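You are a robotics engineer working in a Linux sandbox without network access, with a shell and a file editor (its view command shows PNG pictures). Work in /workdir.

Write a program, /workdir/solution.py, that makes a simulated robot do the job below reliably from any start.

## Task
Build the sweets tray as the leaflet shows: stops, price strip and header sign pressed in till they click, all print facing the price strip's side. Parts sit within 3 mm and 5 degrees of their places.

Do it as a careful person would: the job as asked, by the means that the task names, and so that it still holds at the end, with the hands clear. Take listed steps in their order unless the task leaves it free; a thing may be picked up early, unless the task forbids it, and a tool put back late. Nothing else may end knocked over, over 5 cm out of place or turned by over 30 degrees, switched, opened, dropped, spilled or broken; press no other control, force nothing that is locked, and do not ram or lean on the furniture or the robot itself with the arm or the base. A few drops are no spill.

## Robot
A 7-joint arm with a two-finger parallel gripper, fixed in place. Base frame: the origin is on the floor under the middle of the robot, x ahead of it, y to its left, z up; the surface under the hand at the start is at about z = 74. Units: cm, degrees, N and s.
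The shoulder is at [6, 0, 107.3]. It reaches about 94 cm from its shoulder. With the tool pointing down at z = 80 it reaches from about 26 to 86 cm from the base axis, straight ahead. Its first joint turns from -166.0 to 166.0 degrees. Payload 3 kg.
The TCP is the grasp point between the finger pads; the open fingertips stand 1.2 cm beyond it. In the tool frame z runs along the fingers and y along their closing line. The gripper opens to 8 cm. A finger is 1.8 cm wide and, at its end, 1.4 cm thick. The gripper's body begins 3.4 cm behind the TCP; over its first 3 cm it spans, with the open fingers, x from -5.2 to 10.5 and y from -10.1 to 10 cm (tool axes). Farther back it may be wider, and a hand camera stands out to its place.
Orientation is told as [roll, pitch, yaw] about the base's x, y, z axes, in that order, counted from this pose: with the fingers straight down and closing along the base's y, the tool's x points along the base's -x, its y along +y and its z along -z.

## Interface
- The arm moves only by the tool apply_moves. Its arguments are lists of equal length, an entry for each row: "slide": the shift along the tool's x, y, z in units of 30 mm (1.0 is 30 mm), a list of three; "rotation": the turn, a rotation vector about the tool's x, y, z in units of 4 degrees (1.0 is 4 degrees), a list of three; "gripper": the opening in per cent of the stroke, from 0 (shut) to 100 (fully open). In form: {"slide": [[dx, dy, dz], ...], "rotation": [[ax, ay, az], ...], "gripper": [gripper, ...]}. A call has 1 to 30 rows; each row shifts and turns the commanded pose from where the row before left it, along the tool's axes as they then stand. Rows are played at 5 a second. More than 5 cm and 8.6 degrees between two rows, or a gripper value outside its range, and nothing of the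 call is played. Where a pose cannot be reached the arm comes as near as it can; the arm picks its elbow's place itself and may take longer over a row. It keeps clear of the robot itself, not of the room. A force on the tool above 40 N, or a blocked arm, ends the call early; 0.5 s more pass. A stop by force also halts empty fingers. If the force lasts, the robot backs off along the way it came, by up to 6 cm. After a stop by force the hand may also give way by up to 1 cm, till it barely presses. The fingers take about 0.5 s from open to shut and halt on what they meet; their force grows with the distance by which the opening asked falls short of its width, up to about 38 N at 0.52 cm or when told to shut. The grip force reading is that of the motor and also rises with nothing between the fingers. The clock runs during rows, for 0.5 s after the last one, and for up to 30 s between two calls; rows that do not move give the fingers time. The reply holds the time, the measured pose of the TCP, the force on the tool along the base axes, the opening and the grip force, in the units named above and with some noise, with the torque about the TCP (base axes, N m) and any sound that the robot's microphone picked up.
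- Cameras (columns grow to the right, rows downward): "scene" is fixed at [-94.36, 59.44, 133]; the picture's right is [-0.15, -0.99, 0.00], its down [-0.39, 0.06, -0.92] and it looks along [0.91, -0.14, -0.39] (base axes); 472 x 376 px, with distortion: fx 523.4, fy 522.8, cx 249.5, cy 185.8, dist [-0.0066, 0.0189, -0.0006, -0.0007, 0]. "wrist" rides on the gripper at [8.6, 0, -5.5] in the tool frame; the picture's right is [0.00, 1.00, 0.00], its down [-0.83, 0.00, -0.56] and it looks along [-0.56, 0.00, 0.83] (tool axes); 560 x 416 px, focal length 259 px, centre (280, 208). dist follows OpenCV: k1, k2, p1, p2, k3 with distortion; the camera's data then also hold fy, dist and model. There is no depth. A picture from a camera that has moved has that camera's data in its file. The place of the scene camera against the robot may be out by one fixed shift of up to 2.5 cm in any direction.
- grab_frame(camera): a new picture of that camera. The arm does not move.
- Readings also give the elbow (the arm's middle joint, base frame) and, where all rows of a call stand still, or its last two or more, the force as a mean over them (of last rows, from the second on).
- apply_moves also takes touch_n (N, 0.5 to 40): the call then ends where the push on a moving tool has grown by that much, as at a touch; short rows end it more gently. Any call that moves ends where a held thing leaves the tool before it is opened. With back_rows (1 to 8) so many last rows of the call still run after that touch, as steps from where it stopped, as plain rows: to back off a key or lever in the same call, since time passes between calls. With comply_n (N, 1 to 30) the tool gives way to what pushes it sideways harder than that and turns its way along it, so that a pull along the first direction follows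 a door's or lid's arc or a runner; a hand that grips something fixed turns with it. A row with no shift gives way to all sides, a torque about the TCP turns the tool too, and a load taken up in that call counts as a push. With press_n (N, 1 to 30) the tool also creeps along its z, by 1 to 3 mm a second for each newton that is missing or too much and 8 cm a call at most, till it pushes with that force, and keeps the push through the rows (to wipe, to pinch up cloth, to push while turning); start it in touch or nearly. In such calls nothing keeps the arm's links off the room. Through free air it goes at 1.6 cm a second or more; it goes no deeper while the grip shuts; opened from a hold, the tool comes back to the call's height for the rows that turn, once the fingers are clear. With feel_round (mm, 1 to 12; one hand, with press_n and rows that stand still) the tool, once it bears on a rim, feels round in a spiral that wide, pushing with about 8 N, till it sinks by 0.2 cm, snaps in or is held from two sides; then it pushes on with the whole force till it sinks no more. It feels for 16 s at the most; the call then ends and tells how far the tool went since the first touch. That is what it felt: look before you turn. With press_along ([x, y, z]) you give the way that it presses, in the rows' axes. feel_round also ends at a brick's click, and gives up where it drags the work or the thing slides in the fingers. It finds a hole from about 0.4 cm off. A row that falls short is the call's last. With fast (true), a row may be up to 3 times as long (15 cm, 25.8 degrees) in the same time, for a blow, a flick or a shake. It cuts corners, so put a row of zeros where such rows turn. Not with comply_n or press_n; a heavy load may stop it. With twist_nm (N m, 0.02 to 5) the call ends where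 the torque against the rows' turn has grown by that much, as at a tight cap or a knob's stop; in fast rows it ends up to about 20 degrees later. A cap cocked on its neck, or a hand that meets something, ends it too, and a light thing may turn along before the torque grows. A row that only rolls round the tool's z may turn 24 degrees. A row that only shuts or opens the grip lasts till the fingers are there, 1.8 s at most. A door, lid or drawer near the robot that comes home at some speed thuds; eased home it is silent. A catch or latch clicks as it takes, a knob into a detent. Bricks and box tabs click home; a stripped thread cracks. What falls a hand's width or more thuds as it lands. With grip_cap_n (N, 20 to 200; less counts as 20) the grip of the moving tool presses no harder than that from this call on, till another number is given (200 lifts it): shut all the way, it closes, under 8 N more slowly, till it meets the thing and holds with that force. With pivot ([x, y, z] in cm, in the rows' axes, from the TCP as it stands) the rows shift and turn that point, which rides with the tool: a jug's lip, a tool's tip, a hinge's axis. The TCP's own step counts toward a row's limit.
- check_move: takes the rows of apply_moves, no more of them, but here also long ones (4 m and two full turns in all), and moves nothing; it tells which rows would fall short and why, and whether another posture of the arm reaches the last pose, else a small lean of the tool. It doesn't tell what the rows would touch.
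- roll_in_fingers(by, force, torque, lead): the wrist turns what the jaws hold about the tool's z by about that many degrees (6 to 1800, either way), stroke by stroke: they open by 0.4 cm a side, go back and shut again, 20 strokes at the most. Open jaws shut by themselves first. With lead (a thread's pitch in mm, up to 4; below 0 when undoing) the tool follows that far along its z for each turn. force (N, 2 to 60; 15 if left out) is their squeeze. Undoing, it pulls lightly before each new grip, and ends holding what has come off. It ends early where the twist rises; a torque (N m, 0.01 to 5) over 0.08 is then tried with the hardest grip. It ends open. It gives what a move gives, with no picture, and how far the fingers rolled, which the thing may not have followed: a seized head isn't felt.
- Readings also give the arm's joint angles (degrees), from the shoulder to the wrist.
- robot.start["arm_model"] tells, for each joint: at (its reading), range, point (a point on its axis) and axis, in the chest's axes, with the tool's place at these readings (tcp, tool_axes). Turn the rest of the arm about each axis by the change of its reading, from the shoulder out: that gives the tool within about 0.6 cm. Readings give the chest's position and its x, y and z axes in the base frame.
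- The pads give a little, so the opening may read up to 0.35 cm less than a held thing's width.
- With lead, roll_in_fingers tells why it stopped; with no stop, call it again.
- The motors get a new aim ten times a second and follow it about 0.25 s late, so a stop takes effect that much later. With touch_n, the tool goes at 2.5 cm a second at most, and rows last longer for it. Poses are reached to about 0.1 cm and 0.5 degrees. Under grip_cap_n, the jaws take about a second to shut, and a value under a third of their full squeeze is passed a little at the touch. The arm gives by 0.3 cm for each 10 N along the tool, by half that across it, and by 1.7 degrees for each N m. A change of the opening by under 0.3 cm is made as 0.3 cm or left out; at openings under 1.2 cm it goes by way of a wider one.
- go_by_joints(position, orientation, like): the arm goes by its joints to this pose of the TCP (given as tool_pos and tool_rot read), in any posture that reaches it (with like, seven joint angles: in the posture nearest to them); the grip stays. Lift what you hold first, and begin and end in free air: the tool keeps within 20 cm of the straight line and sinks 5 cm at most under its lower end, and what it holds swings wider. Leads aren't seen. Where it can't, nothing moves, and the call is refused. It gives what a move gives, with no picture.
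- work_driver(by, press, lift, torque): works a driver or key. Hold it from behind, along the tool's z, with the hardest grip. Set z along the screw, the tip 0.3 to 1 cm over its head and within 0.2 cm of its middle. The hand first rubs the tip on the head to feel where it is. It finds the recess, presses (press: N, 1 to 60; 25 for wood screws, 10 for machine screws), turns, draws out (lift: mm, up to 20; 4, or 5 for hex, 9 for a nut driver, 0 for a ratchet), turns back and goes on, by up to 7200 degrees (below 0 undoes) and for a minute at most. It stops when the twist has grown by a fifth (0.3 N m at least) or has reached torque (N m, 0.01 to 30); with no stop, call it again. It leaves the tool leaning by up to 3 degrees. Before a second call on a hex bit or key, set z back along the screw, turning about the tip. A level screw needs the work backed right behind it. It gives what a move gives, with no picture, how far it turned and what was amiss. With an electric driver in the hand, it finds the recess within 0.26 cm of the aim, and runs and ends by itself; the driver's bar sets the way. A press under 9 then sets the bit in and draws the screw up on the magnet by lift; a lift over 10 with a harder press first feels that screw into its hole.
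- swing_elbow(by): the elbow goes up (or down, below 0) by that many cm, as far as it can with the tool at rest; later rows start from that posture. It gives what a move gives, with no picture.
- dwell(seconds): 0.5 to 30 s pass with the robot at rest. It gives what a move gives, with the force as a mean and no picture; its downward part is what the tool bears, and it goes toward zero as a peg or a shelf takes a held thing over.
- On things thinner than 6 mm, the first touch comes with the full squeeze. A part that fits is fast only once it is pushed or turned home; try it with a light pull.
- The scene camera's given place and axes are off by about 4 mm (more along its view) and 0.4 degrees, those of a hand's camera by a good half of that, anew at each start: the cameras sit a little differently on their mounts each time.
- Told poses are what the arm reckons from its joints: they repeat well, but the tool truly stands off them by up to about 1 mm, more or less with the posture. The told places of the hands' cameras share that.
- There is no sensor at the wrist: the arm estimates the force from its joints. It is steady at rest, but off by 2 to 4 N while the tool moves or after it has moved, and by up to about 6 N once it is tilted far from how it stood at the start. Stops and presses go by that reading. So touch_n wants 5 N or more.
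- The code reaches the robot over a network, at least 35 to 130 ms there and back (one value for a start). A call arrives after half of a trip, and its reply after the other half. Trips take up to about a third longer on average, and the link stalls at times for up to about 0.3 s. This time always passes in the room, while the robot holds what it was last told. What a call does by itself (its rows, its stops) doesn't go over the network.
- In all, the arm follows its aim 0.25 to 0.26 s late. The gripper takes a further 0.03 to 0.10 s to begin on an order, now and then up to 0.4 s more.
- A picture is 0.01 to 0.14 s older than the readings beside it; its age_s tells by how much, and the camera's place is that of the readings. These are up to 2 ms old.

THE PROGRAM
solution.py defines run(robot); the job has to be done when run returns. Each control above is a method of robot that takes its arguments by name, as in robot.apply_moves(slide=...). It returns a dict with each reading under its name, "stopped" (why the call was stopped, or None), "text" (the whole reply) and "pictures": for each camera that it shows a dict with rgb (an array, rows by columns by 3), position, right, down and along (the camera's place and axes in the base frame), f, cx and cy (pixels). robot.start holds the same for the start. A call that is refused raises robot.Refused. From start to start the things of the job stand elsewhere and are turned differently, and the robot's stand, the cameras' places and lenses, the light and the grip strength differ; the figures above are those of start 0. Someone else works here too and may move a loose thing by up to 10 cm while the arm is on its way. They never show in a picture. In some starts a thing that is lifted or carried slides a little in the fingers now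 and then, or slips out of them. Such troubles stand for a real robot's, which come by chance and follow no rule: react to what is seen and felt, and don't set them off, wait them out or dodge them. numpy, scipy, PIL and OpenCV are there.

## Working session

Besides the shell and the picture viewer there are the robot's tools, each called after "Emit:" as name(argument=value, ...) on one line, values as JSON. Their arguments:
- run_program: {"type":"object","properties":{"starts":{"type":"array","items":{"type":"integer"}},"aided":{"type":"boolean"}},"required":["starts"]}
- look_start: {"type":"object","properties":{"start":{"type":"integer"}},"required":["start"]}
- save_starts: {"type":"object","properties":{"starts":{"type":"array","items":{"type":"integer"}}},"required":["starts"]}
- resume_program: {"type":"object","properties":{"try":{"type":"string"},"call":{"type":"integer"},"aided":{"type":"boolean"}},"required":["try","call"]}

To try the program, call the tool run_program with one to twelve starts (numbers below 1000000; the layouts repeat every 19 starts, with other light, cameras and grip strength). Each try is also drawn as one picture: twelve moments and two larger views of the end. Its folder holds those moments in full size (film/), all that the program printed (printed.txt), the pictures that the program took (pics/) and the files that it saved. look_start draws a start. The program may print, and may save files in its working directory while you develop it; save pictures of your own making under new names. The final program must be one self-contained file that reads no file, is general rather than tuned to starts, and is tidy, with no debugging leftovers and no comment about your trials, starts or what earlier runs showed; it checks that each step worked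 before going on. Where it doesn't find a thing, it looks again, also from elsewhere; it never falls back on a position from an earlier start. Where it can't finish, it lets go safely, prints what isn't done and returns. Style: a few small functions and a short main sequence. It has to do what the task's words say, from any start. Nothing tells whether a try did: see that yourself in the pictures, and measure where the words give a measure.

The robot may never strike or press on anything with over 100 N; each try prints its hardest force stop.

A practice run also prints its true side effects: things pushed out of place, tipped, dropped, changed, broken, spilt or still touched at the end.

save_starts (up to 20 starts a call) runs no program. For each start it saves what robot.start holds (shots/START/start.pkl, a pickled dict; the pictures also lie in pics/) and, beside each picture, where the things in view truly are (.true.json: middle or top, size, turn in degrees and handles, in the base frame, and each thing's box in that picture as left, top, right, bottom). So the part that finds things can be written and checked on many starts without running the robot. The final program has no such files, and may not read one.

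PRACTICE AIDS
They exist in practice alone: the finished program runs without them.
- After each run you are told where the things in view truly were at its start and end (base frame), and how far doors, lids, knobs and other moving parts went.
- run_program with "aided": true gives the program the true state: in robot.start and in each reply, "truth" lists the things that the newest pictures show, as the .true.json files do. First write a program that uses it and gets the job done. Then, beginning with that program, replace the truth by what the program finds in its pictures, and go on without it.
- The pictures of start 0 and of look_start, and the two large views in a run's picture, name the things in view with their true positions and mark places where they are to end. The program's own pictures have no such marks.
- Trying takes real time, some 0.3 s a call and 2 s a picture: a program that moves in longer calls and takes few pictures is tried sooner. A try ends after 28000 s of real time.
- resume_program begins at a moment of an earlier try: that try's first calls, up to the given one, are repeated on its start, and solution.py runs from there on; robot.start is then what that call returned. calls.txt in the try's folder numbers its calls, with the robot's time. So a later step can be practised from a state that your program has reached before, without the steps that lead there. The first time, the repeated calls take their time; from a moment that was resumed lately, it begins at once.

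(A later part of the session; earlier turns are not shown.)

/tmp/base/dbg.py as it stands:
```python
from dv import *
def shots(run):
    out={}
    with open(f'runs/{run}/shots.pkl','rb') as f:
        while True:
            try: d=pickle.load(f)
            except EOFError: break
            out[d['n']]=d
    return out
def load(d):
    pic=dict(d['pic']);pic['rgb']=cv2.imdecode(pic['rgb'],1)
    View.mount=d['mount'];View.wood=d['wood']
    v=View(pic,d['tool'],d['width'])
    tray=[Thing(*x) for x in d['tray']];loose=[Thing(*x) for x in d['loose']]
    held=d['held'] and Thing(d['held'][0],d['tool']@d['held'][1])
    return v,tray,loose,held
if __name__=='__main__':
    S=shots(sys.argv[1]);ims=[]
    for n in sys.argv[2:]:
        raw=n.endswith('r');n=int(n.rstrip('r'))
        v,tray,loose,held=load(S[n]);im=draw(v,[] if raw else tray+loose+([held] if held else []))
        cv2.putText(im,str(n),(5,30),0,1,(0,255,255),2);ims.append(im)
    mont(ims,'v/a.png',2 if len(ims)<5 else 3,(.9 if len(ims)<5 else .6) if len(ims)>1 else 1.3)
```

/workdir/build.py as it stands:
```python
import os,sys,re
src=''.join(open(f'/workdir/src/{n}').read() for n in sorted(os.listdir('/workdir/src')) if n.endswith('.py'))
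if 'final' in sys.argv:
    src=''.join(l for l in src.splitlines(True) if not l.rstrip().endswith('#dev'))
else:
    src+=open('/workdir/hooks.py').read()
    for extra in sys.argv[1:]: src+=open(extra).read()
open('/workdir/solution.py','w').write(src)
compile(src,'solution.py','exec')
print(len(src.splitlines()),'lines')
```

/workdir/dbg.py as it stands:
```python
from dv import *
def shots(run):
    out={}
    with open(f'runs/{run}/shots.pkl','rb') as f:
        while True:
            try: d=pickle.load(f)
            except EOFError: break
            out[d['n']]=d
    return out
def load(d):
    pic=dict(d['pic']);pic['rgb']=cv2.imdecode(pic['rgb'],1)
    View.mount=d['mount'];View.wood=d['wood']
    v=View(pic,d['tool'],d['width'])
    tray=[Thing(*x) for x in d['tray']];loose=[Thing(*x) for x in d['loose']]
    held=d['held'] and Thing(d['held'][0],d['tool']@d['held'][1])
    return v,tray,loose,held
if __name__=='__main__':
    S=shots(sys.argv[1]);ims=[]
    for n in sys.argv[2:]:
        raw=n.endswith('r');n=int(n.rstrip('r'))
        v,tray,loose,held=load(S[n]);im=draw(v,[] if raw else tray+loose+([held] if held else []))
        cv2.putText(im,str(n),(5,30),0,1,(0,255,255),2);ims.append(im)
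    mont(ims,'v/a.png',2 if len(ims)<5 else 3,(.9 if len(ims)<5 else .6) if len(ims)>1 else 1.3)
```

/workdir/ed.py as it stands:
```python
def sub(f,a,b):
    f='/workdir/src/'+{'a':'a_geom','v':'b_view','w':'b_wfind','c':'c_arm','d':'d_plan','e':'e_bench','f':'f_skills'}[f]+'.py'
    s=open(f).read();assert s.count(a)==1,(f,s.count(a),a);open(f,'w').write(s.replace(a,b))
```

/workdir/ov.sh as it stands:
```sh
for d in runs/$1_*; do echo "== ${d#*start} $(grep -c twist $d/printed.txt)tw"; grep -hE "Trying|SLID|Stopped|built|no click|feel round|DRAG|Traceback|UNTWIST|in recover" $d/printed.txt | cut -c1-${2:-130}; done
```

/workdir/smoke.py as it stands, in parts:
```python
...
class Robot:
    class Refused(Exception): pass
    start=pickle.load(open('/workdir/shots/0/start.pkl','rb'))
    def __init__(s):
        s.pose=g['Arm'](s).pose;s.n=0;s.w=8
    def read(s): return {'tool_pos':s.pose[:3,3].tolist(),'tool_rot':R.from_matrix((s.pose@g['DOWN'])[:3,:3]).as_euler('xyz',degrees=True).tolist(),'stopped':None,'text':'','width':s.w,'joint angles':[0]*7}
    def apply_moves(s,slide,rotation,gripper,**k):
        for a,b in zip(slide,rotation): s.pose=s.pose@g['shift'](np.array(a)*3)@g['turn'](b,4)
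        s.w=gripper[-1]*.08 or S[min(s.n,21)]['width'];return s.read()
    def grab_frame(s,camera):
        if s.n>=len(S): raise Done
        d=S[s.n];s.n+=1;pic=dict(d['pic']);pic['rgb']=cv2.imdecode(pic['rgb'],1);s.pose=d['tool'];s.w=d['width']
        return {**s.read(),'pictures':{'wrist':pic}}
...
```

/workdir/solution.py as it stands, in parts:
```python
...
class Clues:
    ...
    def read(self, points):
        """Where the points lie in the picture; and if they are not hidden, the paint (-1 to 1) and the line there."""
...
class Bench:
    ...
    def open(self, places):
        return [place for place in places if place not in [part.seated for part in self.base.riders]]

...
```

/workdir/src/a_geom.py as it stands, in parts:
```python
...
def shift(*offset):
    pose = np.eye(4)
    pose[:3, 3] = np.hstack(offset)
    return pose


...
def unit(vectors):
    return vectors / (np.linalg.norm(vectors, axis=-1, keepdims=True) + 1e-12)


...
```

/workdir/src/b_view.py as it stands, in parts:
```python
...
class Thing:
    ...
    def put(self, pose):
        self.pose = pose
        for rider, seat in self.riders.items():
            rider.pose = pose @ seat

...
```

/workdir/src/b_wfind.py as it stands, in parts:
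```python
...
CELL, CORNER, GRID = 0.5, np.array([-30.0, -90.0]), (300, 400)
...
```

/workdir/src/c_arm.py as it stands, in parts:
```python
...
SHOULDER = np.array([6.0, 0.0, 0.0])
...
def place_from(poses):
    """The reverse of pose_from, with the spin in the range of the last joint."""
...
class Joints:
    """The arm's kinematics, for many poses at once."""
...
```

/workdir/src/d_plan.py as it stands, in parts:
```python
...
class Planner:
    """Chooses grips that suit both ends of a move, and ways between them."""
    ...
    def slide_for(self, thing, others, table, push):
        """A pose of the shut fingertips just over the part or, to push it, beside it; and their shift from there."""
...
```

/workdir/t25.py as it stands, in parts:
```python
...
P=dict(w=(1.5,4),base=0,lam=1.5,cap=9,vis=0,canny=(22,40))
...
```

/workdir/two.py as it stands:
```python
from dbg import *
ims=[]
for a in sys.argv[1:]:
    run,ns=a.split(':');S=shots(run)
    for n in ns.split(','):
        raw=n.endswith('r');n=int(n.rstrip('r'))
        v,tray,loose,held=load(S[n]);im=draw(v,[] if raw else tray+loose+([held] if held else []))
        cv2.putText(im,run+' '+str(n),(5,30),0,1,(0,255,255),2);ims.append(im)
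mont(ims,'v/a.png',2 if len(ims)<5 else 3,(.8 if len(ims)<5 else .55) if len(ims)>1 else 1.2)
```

```bash
cd /workdir; sh ov.sh 036 200 | grep -v "in hand"; for s in 3082 3074 4023 4024 4025 4026; do echo "== $s"; awk '/TESTMISS/{f=1} /MOVE .* tag/{f=0} f' runs/036_start$s/printed.txt | grep -v "travel\|in hand\|aimed\|twist\|gripped\|LOST\|TROUBLE" | cut -c1-150; done
```

```text
== 3074 5tw
Trying again: the stop is not where it was.
Trying again: the strip stands too high.
[ 1056 p136]   feel round [-0.2, -0.3, 2.8] ['stopped in row 4: it sank and bears again, or is held from two sides; the commanded pose is now the measured one']
The tray is built.
== 3082 6tw
Trying again: the stop is not where it was.
Trying again: the strip stands too high.
The tray is built.
== 4023 9tw
[  615 p83] DRAG stop [28.3 83.  74.5 69.1 -0.   1.  -0.1] [74.1  84.45 76.27 16.    0.24  0.86] [ 0.84 -1.75  1.8 ] [-2.5  -4.33  0.  ]
[  661 p88] DRAG stop [  27.8   82.3   74.5 -113.8    0.    -1.    -0.1] [76.23 84.07 77.09 16.   -0.3  -1.08] [-1.81 -0.65  2.62] [-2.5  -4.33  0.  ]
[  707 p93] DRAG stop [  28.    82.    74.5 -113.3    0.    -1.    -0.1] [74.03 84.38 76.38 16.    0.27 90.96] [ 1.21 -0.91  1.91] [-2.5  -4.33  0.  ]
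[  758 p98] DRAG stop [  26.7   79.9   74.5 -113.2    0.    -1.    -0.1] [74.96 83.27 76.49 16.    0.15 90.54] [0.93 0.5  2.01] [-0. -5.  0.]
The tray is built.
== 4024 8tw
Trying again: the pusher is not where it was.
Trying again: the stop did not come up.
Trying again: the arm was stopped on its way (stopped in row 18: the held thing left the tool; the commanded pose is now the measured one).
Trying again: the arm was stopped on its way (stopped in row 5: the held thing left the tool; the commanded pose is now the measured one).
The tray is built.
== 4025 4tw
Trying again: the divider is not where it was.
The tray is built.
== 4026 16tw
Trying again: the pusher is not where it was.
Trying again: the stop is not where it was.
Trying again: the arm was stopped on its way (stopped in row 15: the held thing left the tool; the commanded pose is now the measured one).
Trying again: the arm was stopped on its way (stopped in row 10: the held thing left the tool; the commanded pose is now the measured one).
The tray is built.
== 3082
[  778 p103] TESTMISS -0.7009401995551998 0.0
[  795 p105]   inserted left -0.16 False [0.03 0.03 0.01 0.17 0.8  0.11] [1.7, 1.1, 0.7] []
[  798 p106]   check strip [ 0.14  0.11  0.02 -0.   -0.   -0.7 ] [2.88 0.97 0.92] [2.87 0.95 0.92]
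[  814 p107]   top 0.83
[  838 p111]   detect strip 11 [2.71 0.92 0.89]
[  838 p111]   found strip [ 55.2  30.6  77.4 144.8   0.   -0.    1. ] None 
Trying again: the strip stands too high.
[  838 p111] MOVE strip [ 55.2  30.6  77.4 144.8   0.   -0.    1. ] cost 13.5 grip [12.1   0.    2.35] 2.2 lean 13 skew (0, 0) ('strip', 0, -9.6, 0)
[  878 p115]   inserted left -0.2 False [ 0.06 -0.06 -0.22 -0.26 -0.12  0.16] [-1.8, -0.8, 3.1] []
[  881 p116]   check strip [ 0.03 -0.03  0.04  0.   -0.02  0.02] [2.89 0.97 0.93] [2.88 0.96 0.93]
[  894 p117]   top 0.21
[  897 p117]   press 22 0.0 [0.8, 0.8, 0.6] ["stopped in row 12: the force on the tool changed by as much as was asked; the commanded pose now lies on
[  901 p117]   press 29 -0.12 [-0.3, 0.0, 1.3] ['heard: snap', "stopped in row 13: the force on the tool changed by as much as was asked; the commande
== 3074
[  828 p108] TESTMISS -1.192122717410694 0.0
[  841 p110]   inserted left -0.17 False [ 0.   -0.05 -0.12 -0.13 -0.21 -0.1 ] [-0.5, -0.1, 1.7] []
[  844 p111]   check strip [-0.07 -0.28  0.02  0.    0.   -1.66] [2.84 0.95 0.89] [2.85 0.97 0.89]
[  859 p112]   top 0.79
[  879 p116]   detect strip 11 [2.8  0.96 0.95]
[  879 p116]   found strip [70.4 -3.1 77.4 -1.7 -0.1  0.   1. ] None 
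Trying again: the strip stands too high.
[  879 p116] MOVE strip [70.4 -3.1 77.4 -1.7 -0.1  0.   1. ] cost 13.2 grip [-12.1    0.     2.35] 2.2 lean 3 skew (0, 0) ('strip', 0, -9.6, 0)
[  921 p120]   inserted left -0.19 False [ 0.04  0.04 -0.18 -0.14 -0.07  0.24] [-3.0, 0.0, 0.1] []
[  924 p121]   check strip [ 0.01  0.04  0.03  0.    0.02 -0.01] [2.88 0.96 0.93] [2.87 0.95 0.93]
[  938 p122]   top 0.21
[  941 p122]   press 22 0.0 [0.0, -0.4, 3.5] ["stopped in row 12: the force on the tool changed by as much as was asked; the commanded pose now lies o
[  945 p122]   press 29 -0.12 [-3.3, -0.3, 6.3] ['heard: snap', "stopped in row 16: the force on the tool changed by as much as was asked; the command
== 4023
[  911 p114] TESTMISS 0.764610374870196 -0.3
[  928 p116]   inserted left 0.4 True [ 0.04  0.08  0.43 -0.04 -0.17 -0.03] [-0.8, -1.1, 1.3] ["stopped in row 10: the force on the tool changed by as
[  932 p117]   check strip [-0.1  -0.01  0.02 -0.    0.02  0.15] [2.82 0.96 0.87] [2.82 0.96 0.87]
[  948 p121]   detect strip 10 [2.76 0.92 0.84]
[  948 p121]   found strip [ 40.5  33.3  76.7 134.9   0.   -0.    1. ] ('strip', 0, -9.6, 0) 
[  964 p122]   top 0.2
[  967 p122]   press 22 -0.07 [-0.9, -0.2, 0.3] ['heard: snap', "stopped in row 11: the force on the tool changed by as much as was asked; the command
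== 4024
[ 1004 p135] TESTMISS 0.9362120311487703 0.3
Trying again: the arm was stopped on its way (stopped in row 5: the held thing left the tool; the commanded pose is now the measured one).
[ 1031 p139]   detect strip 19 [2.84 0.92 0.93]
[ 1031 p139]   found strip [  49.1   18.9   74.9 -112.3    0.     0.     1. ] None 
[ 1061 p143]   detect strip 17 [2.86 0.91 0.95]
[ 1061 p143]   found strip [49.  18.9 74.9 67.7 -0.  -0.   1. ] None 
[ 1061 p143] MOVE strip [49.  18.9 74.9 67.7 -0.  -0.   1. ] cost 11.1 grip [12.1   0.    2.35] 2.2 lean 0 skew (0, 0) ('strip', 0, -9.6, 0)
[ 1098 p147]   inserted left -0.2 False [ 0.03 -0.02 -0.2   0.27 -0.    0.11] [-1.4, -0.4, -1.2] []
[ 1102 p148]   check strip [-0.   -0.03  0.04 -0.   -0.03  0.02] [2.9  0.97 0.93] [2.89 0.96 0.93]
[ 1114 p149]   top 0.16
[ 1117 p149]   press 22 -0.02 [-1.4, -1.2, 3.7] ["stopped in row 12: the force on the tool changed by as much as was asked; the commanded pose now lie
[ 1121 p149]   press 29 -0.09 [-1.5, -1.1, 1.8] ['heard: snap', "stopped in row 15: the force on the tool changed by as much as was asked; the command
== 4025
[  813 p112] TESTMISS 0.6172761062209735 0.0
[  833 p114]   inserted left -0.13 False [-0.01  0.03 -0.09 -0.06  0.17 -0.28] [0.8, -0.8, 0.8] []
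[  836 p115]   check strip [ 0.03 -0.07  0.05  0.   -0.03  0.04] [2.88 0.97 0.91] [2.87 0.96 0.91]
[  849 p116]   top 0.21
[  852 p116]   press 22 -0.02 [-0.4, -3.9, 7.7] ["stopped in row 11: the force on the tool changed by as much as was asked; the commanded pose now lie
[  857 p116]   press 29 -0.27 [0.7, -0.4, 0.8] ['heard: snap', "stopped in row 15: the force on the tool changed by as much as was asked; the commande
== 4026
[  944 p120] TESTMISS -1.118790607176222 0.0
Trying again: the arm was stopped on its way (stopped in row 15: the held thing left the tool; the commanded pose is now the measured one).
[  969 p124]   detect strip 17 [2.81 0.92 0.9 ]
[  969 p124]   found strip [  32.5   53.5   74.9 -132.3    0.    -0.     1. ] None 
[  996 p128]   detect strip 18 [2.84 0.92 0.92]
[  996 p128]   found strip [  32.4   53.5   74.9 -132.2    0.    -0.     1. ] None 
[  996 p128] MOVE strip [  32.4   53.5   74.9 -132.2    0.    -0.     1. ] cost 12.1 grip [12.1   0.    2.35] 2.2 lean 0 skew (0, 0) ('strip', 0, -9.6
[ 1032 p132]   inserted left -0.2 False [-0.01 -0.04 -0.2  -0.23  0.01 -0.16] [-1.9, -0.7, 0.6] []
[ 1035 p133]   check strip [-0.14 -0.    0.06 -0.    0.05 -0.06] [2.78 0.93 0.85] [2.78 0.93 0.85]
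[ 1048 p134]   top 0.11
[ 1051 p134]   press 22 0.01 [-2.2, -1.1, 0.1] ["stopped in row 11: the force on the tool changed by as much as was asked; the commanded pose now lies
[ 1054 p134]   press 29 -0.07 [-1.7, 0.2, -2.1] ['heard: snap', 'stops so far: 1, the hardest at 40 N', 'stopped in row 13: the force on the tool pass
```

```bash
cd /workdir && for r in runs/036_start4023 runs/034_start3073; do echo == $r; grep -A6 "DRAG" $r/printed.txt | grep -v "travel\|LOST\|^--" | cut -c1-190; done; grep -l "DRAG" runs/03[0-6]_*/printed.txt | while read f; do echo $f $(grep -c DRAG $f); done; grep -n "MOVE stop" runs/036_start4023/printed.txt | cut -c1-200
```

```text
== runs/036_start4023
[  615 p83] DRAG stop [28.3 83.  74.5 69.1 -0.   1.  -0.1] [74.1  84.45 76.27 16.    0.24  0.86] [ 0.84 -1.75  1.8 ] [-2.5  -4.33  0.  ]
[  630 p84]   on it [ 0.04  0.13 -0.2 ] [-0.2, -1.0, 1.4] ["stopped in row 30: the force on the tool changed by as much as was asked; the commanded pose now lies on the row's line, as far al
[  636 p84]   dragged [-1.25 -2.01 -0.22] [-0.2, 0.2, -0.7] []
[  642 p84]   dragged [-2.43 -4.28 -0.24] [0.0, 1.6, 0.1] []
[  661 p88] DRAG stop [  27.8   82.3   74.5 -113.8    0.    -1.    -0.1] [76.23 84.07 77.09 16.   -0.3  -1.08] [-1.81 -0.65  2.62] [-2.5  -4.33  0.  ]
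[  707 p93] DRAG stop [  28.    82.    74.5 -113.3    0.    -1.    -0.1] [74.03 84.38 76.38 16.    0.27 90.96] [ 1.21 -0.91  1.91] [-2.5  -4.33  0.  ]
[  723 p94]   on it [ 0.04 -0.05 -0.29] [-0.3, -0.3, -0.3] ["stopped in row 30: the force on the tool changed by as much as was asked; the commanded pose now lies on the row's line, as far a
[  729 p94]   dragged [-1.31 -2.12 -0.24] [0.0, 0.2, 0.0] []
[  735 p94]   dragged [-2.31 -4.34 -0.57] [-0.3, 0.5, 0.7] []
[  758 p98] DRAG stop [  26.7   79.9   74.5 -113.2    0.    -1.    -0.1] [74.96 83.27 76.49 16.    0.15 90.54] [0.93 0.5  2.01] [-0. -5.  0.]
[  777 p99]   on it [-0.06 -0.03 -0.27] [0.0, -0.1, 0.1] ["stopped in row 30: the force on the tool changed by as much as was asked; the commanded pose now lies on the row's line, as far alo
[  783 p99]   dragged [-0.1  -2.51 -0.28] [-0.8, 1.5, -0.2] []
[  789 p99]   dragged [-0.23 -5.07 -0.32] [-1.9, -0.7, -0.4] []
== runs/034_start3073
[  675 p92] DRAG stop [28.3 83.1 74.5 69.  -0.   1.  -0.1] [74.52 86.93 76.73 32.    0.25 90.44] [0.88 0.67 2.26] [-4.33 -2.5   0.  ]
[  691 p93]   on it [ 0.02  0.09 -0.26] [2.7, -3.3, 3.9] ["stopped in row 30: the force on the tool changed by as much as was asked; the commanded pose now lies on the row's line, as far alo
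[  696 p93]   dragged [-2.09 -1.25 -0.23] [3.4, -1.8, 6.1] []
[  703 p93]   dragged [-4.34 -2.4  -0.24] [4.2, -1.2, 7.6] []
[  727 p97] DRAG stop [24.2 80.8 74.5 69.2 -0.   1.  -0.1] [76.92 83.17 76.52 16.    0.11 90.4 ] [0.64 0.19 2.03] [-0. -5.  0.]
[  748 p98]   on it [-0.03  0.01 -0.26] [2.0, -0.1, 3.1] ["stopped in row 30: the force on the tool changed by as much as was asked; the commanded pose now lies on the row's line, as far alo
[  754 p98]   dragged [-0.02 -2.51 -0.29] [0.8, -1.6, 2.9] []
[  760 p98]   dragged [-0.1  -4.97 -0.27] [1.8, -1.2, 2.8] []
runs/030_start1914/printed.txt 12
runs/031_start4004/printed.txt 3
runs/032_start4003/printed.txt 1
runs/032_start4004/printed.txt 6
runs/033_start4015/printed.txt 1
runs/033_start4016/printed.txt 1
runs/033_start4020/printed.txt 1
runs/034_start3065/printed.txt 1
runs/034_start3073/printed.txt 2
runs/036_start4023/printed.txt 4
146:[  417 p61] MOVE stop [ 19.   47.   74.5 154.2  -0.    1.   -0.1] cost 13.6 grip [0.   1.33 3.2 ] 5.0 lean 34 skew (0, 0) ('stage', array([0., 0., 1.]))
153:[  453 p65] MOVE stop [29.  56.4 76.3 90.   0.   0.   1. ] cost 3.7 grip [0.  0.  3.6] 0.33 lean 0 skew (0, 0) ('stop', -7.0, -7.15, 0.5)
163:[  494 p70] MOVE stop [ 21.9  67.9  74.5 -10.1   0.    1.   -0.1] cost 18.2 grip [0.   0.87 1.  ] 5.0 lean 2 skew (0, 0) ('stage', array([ 0.  ,  0.99, -0.13]))
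170:[  535 p74] MOVE stop [ 21.5  51.9  74.5 179.6   0.    1.   -0.1] cost 13.7 grip [0.   1.33 3.2 ] 5.0 lean 34 skew (0, 0) ('stage', array([0., 0., 1.]))
177:[  573 p78] MOVE stop [16.5 67.9 76.3 90.3  0.   0.   1. ] cost 3.8 grip [0.  0.  3.6] 0.33 lean 0 skew (0, 0) ('stop', 0.0, -7.15, 0.5)
233:[  814 p103] MOVE stop [26.5 76.5 74.5 66.6 -0.   1.  -0.1] cost 13.7 grip [0.   1.33 3.2 ] 5.0 lean 34 skew (0, 0) ('stage', array([0., 0., 1.]))
240:[  853 p107] MOVE stop [20.1 61.  76.3 89.7  0.   0.   1. ] cost 3.7 grip [0.  0.  3.6] 0.33 lean 0 skew (0, 0) ('stop', 7.0, -7.15, 0.5)
```

```bash
cd /workdir && python two.py 036_start4023:84,89,94,99
```

```text
(no output)
```

View /workdir/v/a.png

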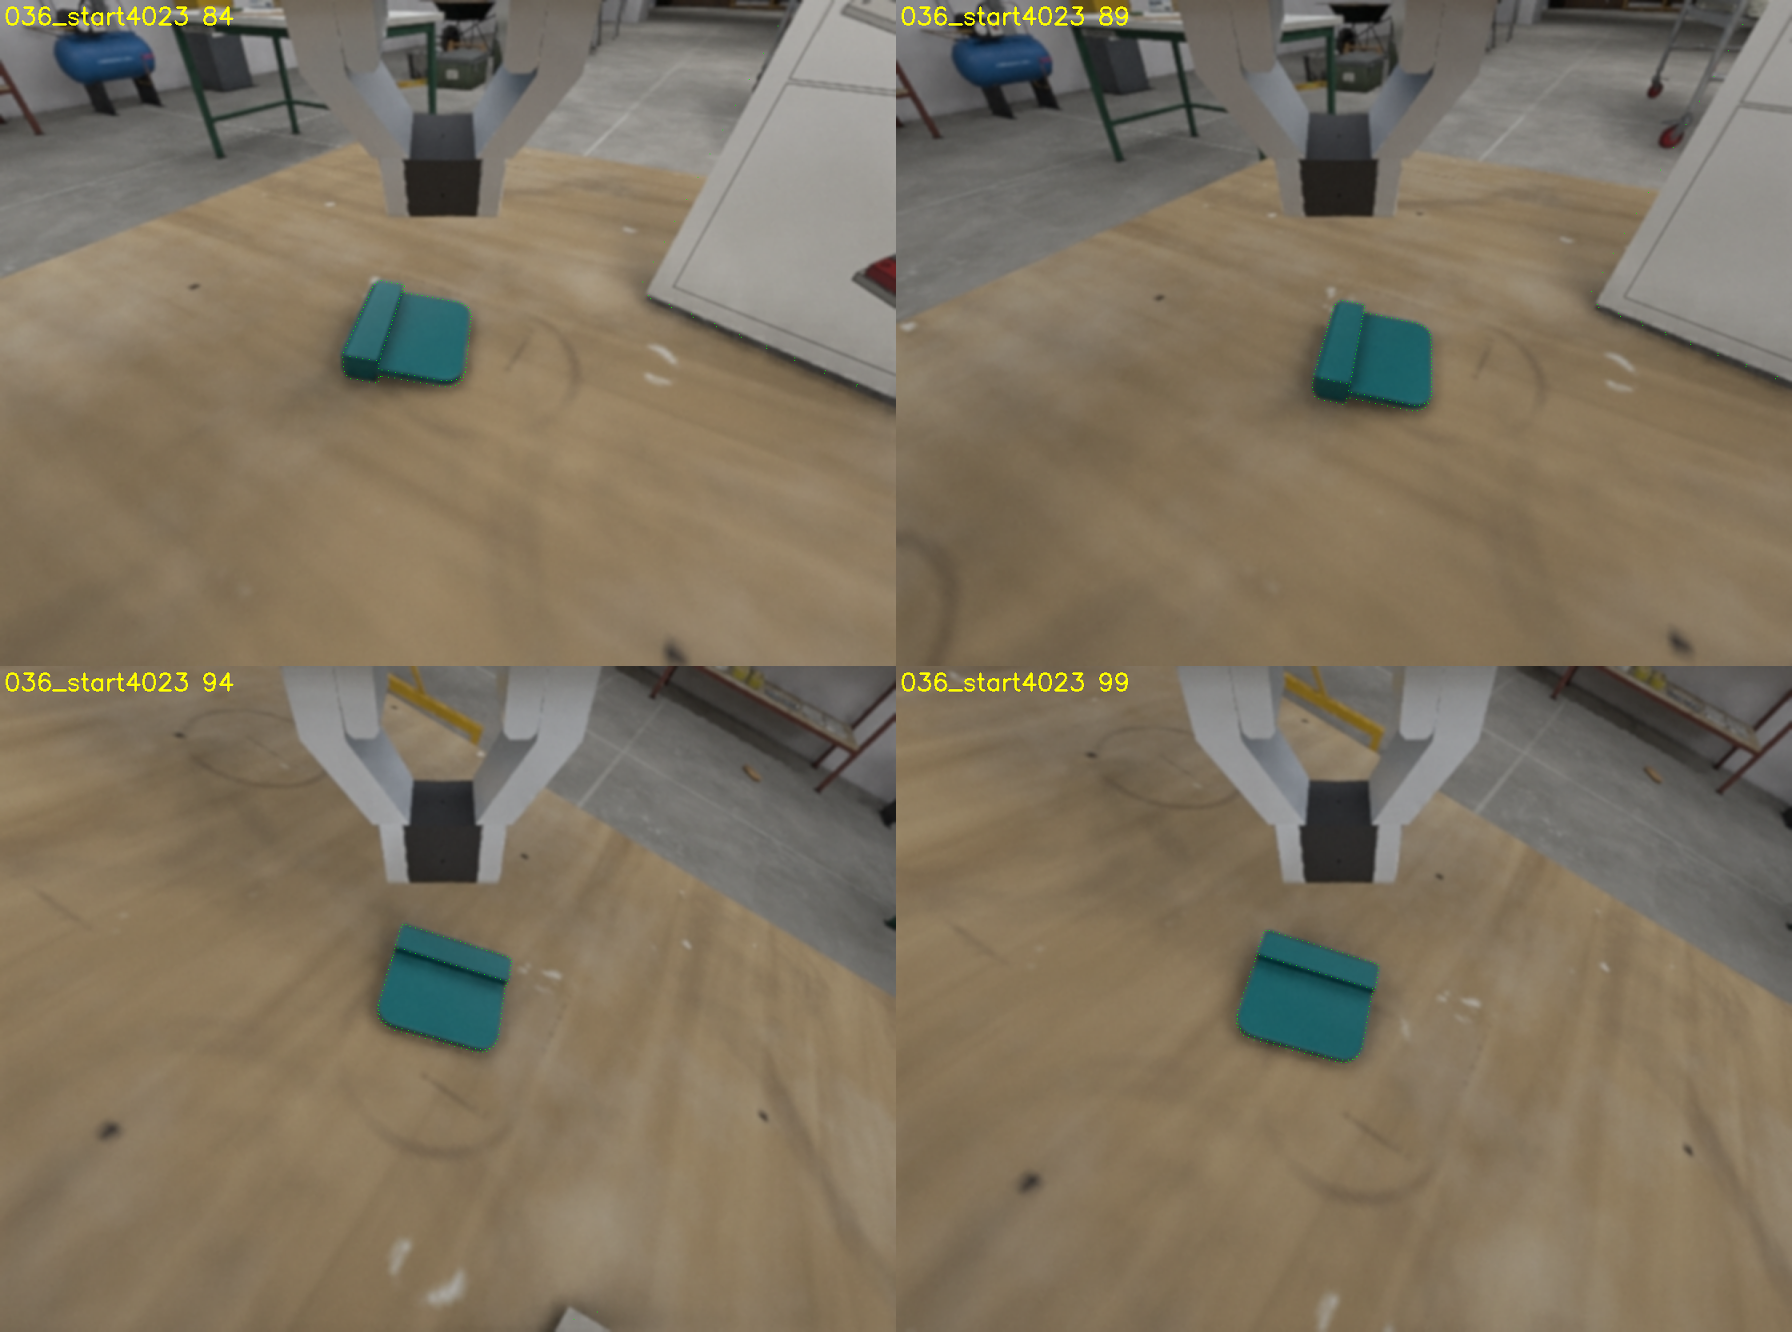

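```bash
cd /workdir && ls x_*.py; python - <<'E'
import glob,re,numpy as np
for f in sorted(glob.glob('runs/03*/printed.txt')+glob.glob('runs/02[5-9]*/printed.txt')):
    L=open(f).read().split('\n')
    num=lambda s:np.array(re.findall(r'-?\d+\.?\d*',s),float)
    for i,l in enumerate(L):
        if ' DRAG ' in l:
            g=re.findall(r'\[([^\]]*)\]',l)
            if len(g)<5: continue
            p,pl,rel,off=map(num,g[1:5]);rest=L[i+1:i+25]
            k=next((j for j,m in enumerate(rest) if ' found ' in m or 'DRAG' in m),None)
            if k is None or 'found' not in rest[k]: continue
            q=num(re.findall(r'\[([^\]]*)\]',rest[k])[1]);D=[re.findall(r'\[([^\]]*)\]',m) for m in rest[:k] if 'dragged' in m or 'on it' in m]
            print(f.split('/')[1][:3]+f.split('/')[1][9:],l.split('DRAG ')[1].split(' [')[0],'r',pl[1],'lean',pl[3],'spin',round(pl[5]),'rel',rel[:2],'moved %.1f'%np.linalg.norm((q-p)[:2]),'z',[float(num(d[1])[2]) for d in D],'f',[float(num(d[2])[2]) for d in D])
E
grep -n "0.11\|press_n" runs/030_start1914/solution.py runs/031_start4004/solution.py | grep -v "foot\|pale" | cut -c1-220
```

```text
x_drag.py
x_drag2.py
x_drop.py
x_keys.py
x_miss.py
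x_probe.py
x_res.py
x_settle.py
0301914 pusher r 66.74 lean -0.0 spin 90 rel [-0.19  0.19] moved 4.8 z [-0.36, -0.38, -0.4] f [1.7, 3.2, 6.2]
0301914 pusher r 60.66 lean 0.0 spin 180 rel [ 0.34 -0.9 ] moved 5.0 z [-0.38, -0.4, -0.4] f [3.9, 6.4, 5.7]
0301914 pusher r 62.32 lean -0.0 spin -89 rel [ 0.34 -0.9 ] moved 4.8 z [-0.38, -0.37, -0.39] f [2.1, 4.7, 6.3]
0301914 pusher r 55.59 lean 0.0 spin 180 rel [ 0.34 -0.9 ] moved 4.8 z [-0.42, -0.42, -0.42] f [1.3, 4.8, 7.7]
0301914 pusher r 57.4 lean -0.0 spin 90 rel [-0.19  0.19] moved 5.1 z [-0.37, -0.38, -0.38] f [1.3, 4.2, 6.0]
0301914 pusher r 54.29 lean -0.0 spin 0 rel [-0.19  0.19] moved 5.1 z [-0.39, -0.37, -0.38] f [2.0, 4.5, 8.0]
0301914 pusher r 54.19 lean -0.0 spin -89 rel [ 0.34 -0.9 ] moved 4.9 z [-0.45, -0.46, -0.45] f [0.8, 3.1, 6.1]
0301914 pusher r 54.73 lean -0.0 spin 0 rel [-0.19  0.19] moved 5.2 z [-0.38, -0.41, -0.4] f [2.3, 4.2, 5.2]
0301914 pusher r 56.14 lean -0.0 spin 91 rel [ 0.34 -0.9 ] moved 5.1 z [-0.4, -0.4, -0.38] f [2.1, 4.2, 5.1]
0301914 pusher r 54.39 lean -0.0 spin 0 rel [-0.19  0.19] moved 5.2 z [-0.43, -0.43, -0.4] f [3.9, 4.3, 5.6]
0301914 pusher r 55.92 lean -0.0 spin -89 rel [ 0.33 -0.9 ] moved 5.3 z [-0.43, -0.4, -0.44] f [2.2, 3.2, 6.6]
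0301914 pusher r 54.73 lean -0.0 spin 0 rel [-0.19  0.19] moved 5.2 z [-0.38, -0.39, -0.4] f [1.3, 4.9, 7.2]
0314004 stop r 84.51 lean 16.0 spin 181 rel [ 0.84 -1.75] moved 0.2 z [-0.19, -0.22, -0.11] f [0.2, 0.3, -0.5]
0314004 stop r 84.58 lean 16.0 spin 179 rel [-1.74 -0.75] moved 4.7 z [-0.43, -0.45, -0.44] f [1.7, 1.1, 0.8]
0314004 stop r 82.79 lean 16.0 spin 91 rel [1.22 1.14] moved 3.9 z [-0.24, -0.22, -0.22] f [3.6, 0.6, 1.4]
0324003 wide rail r 50.87 lean -0.0 spin 2 rel [ 1.92 -0.78] moved 4.8 z [-0.44, -0.44, -0.44] f [0.6, 4.1, 5.8]
0324004 divider r 63.26 lean -0.0 spin -90 rel [-0.37  0.15] moved 4.8 z [-0.3, -0.31, -0.33] f [1.1, 3.3, 4.2]
0324004 divider r 56.18 lean -0.0 spin 179 rel [-2.35 -2.9 ] moved 4.8 z [-0.3, -0.36, -0.35] f [1.1, 1.7, 2.4]
0324004 stop r 84.5 lean 16.0 spin 181 rel [ 0.84 -1.75] moved 0.3 z [-0.17, -0.22, -0.16] f [1.2, 0.7, 0.9]
0324004 stop r 84.55 lean 16.0 spin 179 rel [-1.75 -0.74] moved 0.1 z [] f []
0324004 stop r 84.45 lean 16.0 spin 179 rel [-1.72 -0.78] moved 5.0 z [-0.48, -0.45, -0.48] f [1.2, -0.2, 2.4]
0324004 stop r 82.3 lean 16.0 spin -90 rel [1.03 1.21] moved 4.3 z [-0.23, -0.23, -0.24] f [-0.7, 0.8, 0.0]
0334015 stop r 58.52 lean -0.0 spin -90 rel [-0.3  -0.85] moved 4.0 z [-0.16, -0.2, -0.22] f [2.5, 3.8, 3.0]
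0334016 stop r 87.56 lean 32.0 spin 90 rel [0.67 0.61] moved 4.6 z [-0.34, -0.31, -0.28] f [1.3, 5.7, 6.0]
0334020 stop r 55.3 lean -0.0 spin 181 rel [ 0.27 -1.42] moved 5.3 z [-0.49, -0.48, -0.49] f [0.3, 4.3, 6.3]
0343065 stop r 58.47 lean -0.0 spin -90 rel [-0.3  -0.85] moved 3.9 z [-0.25, -0.3, -0.33] f [0.6, 2.8, 4.4]
0343073 stop r 86.93 lean 32.0 spin 90 rel [0.88 0.67] moved 4.7 z [-0.26, -0.23, -0.24] f [3.9, 6.1, 7.6]
0343073 stop r 83.17 lean 16.0 spin 90 rel [0.64 0.19] moved 3.1 z [-0.26, -0.29, -0.27] f [3.1, 2.9, 2.8]
0364023 stop r 84.45 lean 16.0 spin 1 rel [ 0.84 -1.75] moved 0.9 z [-0.2, -0.22, -0.24] f [1.4, -0.7, 0.1]
0364023 stop r 84.07 lean 16.0 spin -1 rel [-1.81 -0.65] moved 0.4 z [] f []
0364023 stop r 84.38 lean 16.0 spin 91 rel [ 1.21 -0.91] moved 2.5 z [-0.29, -0.24, -0.57] f [-0.3, 0.0, 0.7]
0364023 stop r 83.27 lean 16.0 spin 91 rel [0.93 0.5 ] moved 3.4 z [-0.27, -0.28, -0.32] f [0.1, -0.2, -0.4]
runs/030_start1914/solution.py:892:        self.play([self.pose] * 4, press_n=FIRM, feel_round=3, press_along=(-self.pose[2, :3]).tolist())
runs/030_start1914/solution.py:1511:        pressed = shift(0, 0, -0.11) @ arm.pose
runs/030_start1914/solution.py:1818:STATE = {'mount': [[0.9999979888145331, 0.001114803749142606, -0.0016672070923577401, -0.14139049033114734], [-0.0011183212653131025, 0.9999971478150507, -0.0021103836839577563, 0.0439
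runs/031_start4004/solution.py:892:        self.play([self.pose] * 4, press_n=FIRM, feel_round=3, press_along=(-self.pose[2, :3]).tolist())
runs/031_start4004/solution.py:1515:        pressed = shift(0, 0, -0.11) @ arm.pose
```

```bash
cd /workdir && export OMP_NUM_THREADS=1 OPENBLAS_NUM_THREADS=1; python - <<'E'
from ed import sub
sub('d',"costs += np.repeat(np.linalg.norm(points - thing.middle, axis=1), len(hands))","costs += 3 * np.repeat(np.linalg.norm(points - thing.middle, axis=1), len(hands))")
sub('f',"thing.slides < 6","thing.slides < 8")
E
cat > t33.py <<'E'
from dbg import *
st=pickle.load(open('shots/0/start.pkl','rb'));P=Planner(Joints(st))
for run,ns in (('036_start4023',(84,89,94,99)),('034_start3073',(93,98)),('034_start3065',(84,))):
    S=shots(run)
    for n in ns:
        v,tray,loose,_=load(S[n]);table=np.unpackbits(S[n]['table']).reshape(GRID)>0
        t=min((t for t in loose if t.kind=='stop'),key=lambda t:np.linalg.norm(t.middle-S[n]['tool'][:3,3]))
        for d in (0,3,6) if n==84 else (0,):
            t.put(shift(unit(t.middle-SHOULDER)[:2]*(3 if d else 0),0)@t.pose)
            r=P.slide_for(t,[u for u in tray+loose if u is not t],table,False)
            print(run,n,d,r and (place_from(r[0]),r[0][:3,3]-t.middle,r[1]))
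E
python t33.py
```

```text
036_start4023 84 0 (array([ 74.71,  86.75,  76.77,  32.  ,   0.14, -89.75]), array([0.59, 0.71, 2.3 ]), array([-4.33, -2.5 ,  0.  ]))
036_start4023 84 3 (array([ 75.87,  87.89,  77.2 ,  32.  ,  -0.51, 179.09]), array([-1.42,  0.07,  2.73]), array([-2.5 , -4.33,  0.  ]))
036_start4023 84 6 None
036_start4023 89 0 (array([74.79, 84.74, 76.49, 16.  ,  0.1 , 90.36]), array([ 0.41, -0.53,  2.02]), array([-2.5 , -4.33,  0.  ]))
036_start4023 94 0 (array([74.61, 84.54, 76.5 , 16.  ,  0.1 , 90.37]), array([ 0.43, -0.52,  2.02]), array([-2.5 , -4.33,  0.  ]))
036_start4023 99 0 (array([74.96, 83.27, 76.49, 16.  ,  0.15, 90.54]), array([0.93, 0.5 , 2.01]), array([-0., -5.,  0.]))
034_start3073 93 0 (array([ 74.71,  86.88,  76.77,  32.  ,   0.14, -89.75]), array([0.59, 0.71, 2.3 ]), array([-4.33, -2.5 ,  0.  ]))
034_start3073 98 0 (array([76.94, 83.2 , 76.52, 16.  ,  0.11, 90.38]), array([0.61, 0.22, 2.04]), array([-0., -5.,  0.]))
034_start3065 84 0 (array([ 61.88,  58.47,  76.14,  -0.  ,   0.  , -89.87]), array([-0.3 , -0.85,  1.67]), array([-4.33,  2.5 ,  0.  ]))
034_start3065 84 3 (array([ 61.88,  60.34,  76.14,  -0.  ,   0.  , -89.87]), array([-0.3 , -0.85,  1.67]), array([-5.,  0.,  0.]))
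034_start3065 84 6 (array([ 61.89,  62.25,  76.14,  -0.  ,   0.  , -89.88]), array([-0.3 , -0.85,  1.67]), array([-5.,  0.,  0.]))
```

```bash
cd /workdir && export OMP_NUM_THREADS=1 OPENBLAS_NUM_THREADS=1; python build.py; python smoke.py | tail -1; cp -r src old/src_037
```

```text
1923 lines
smoke ok
```

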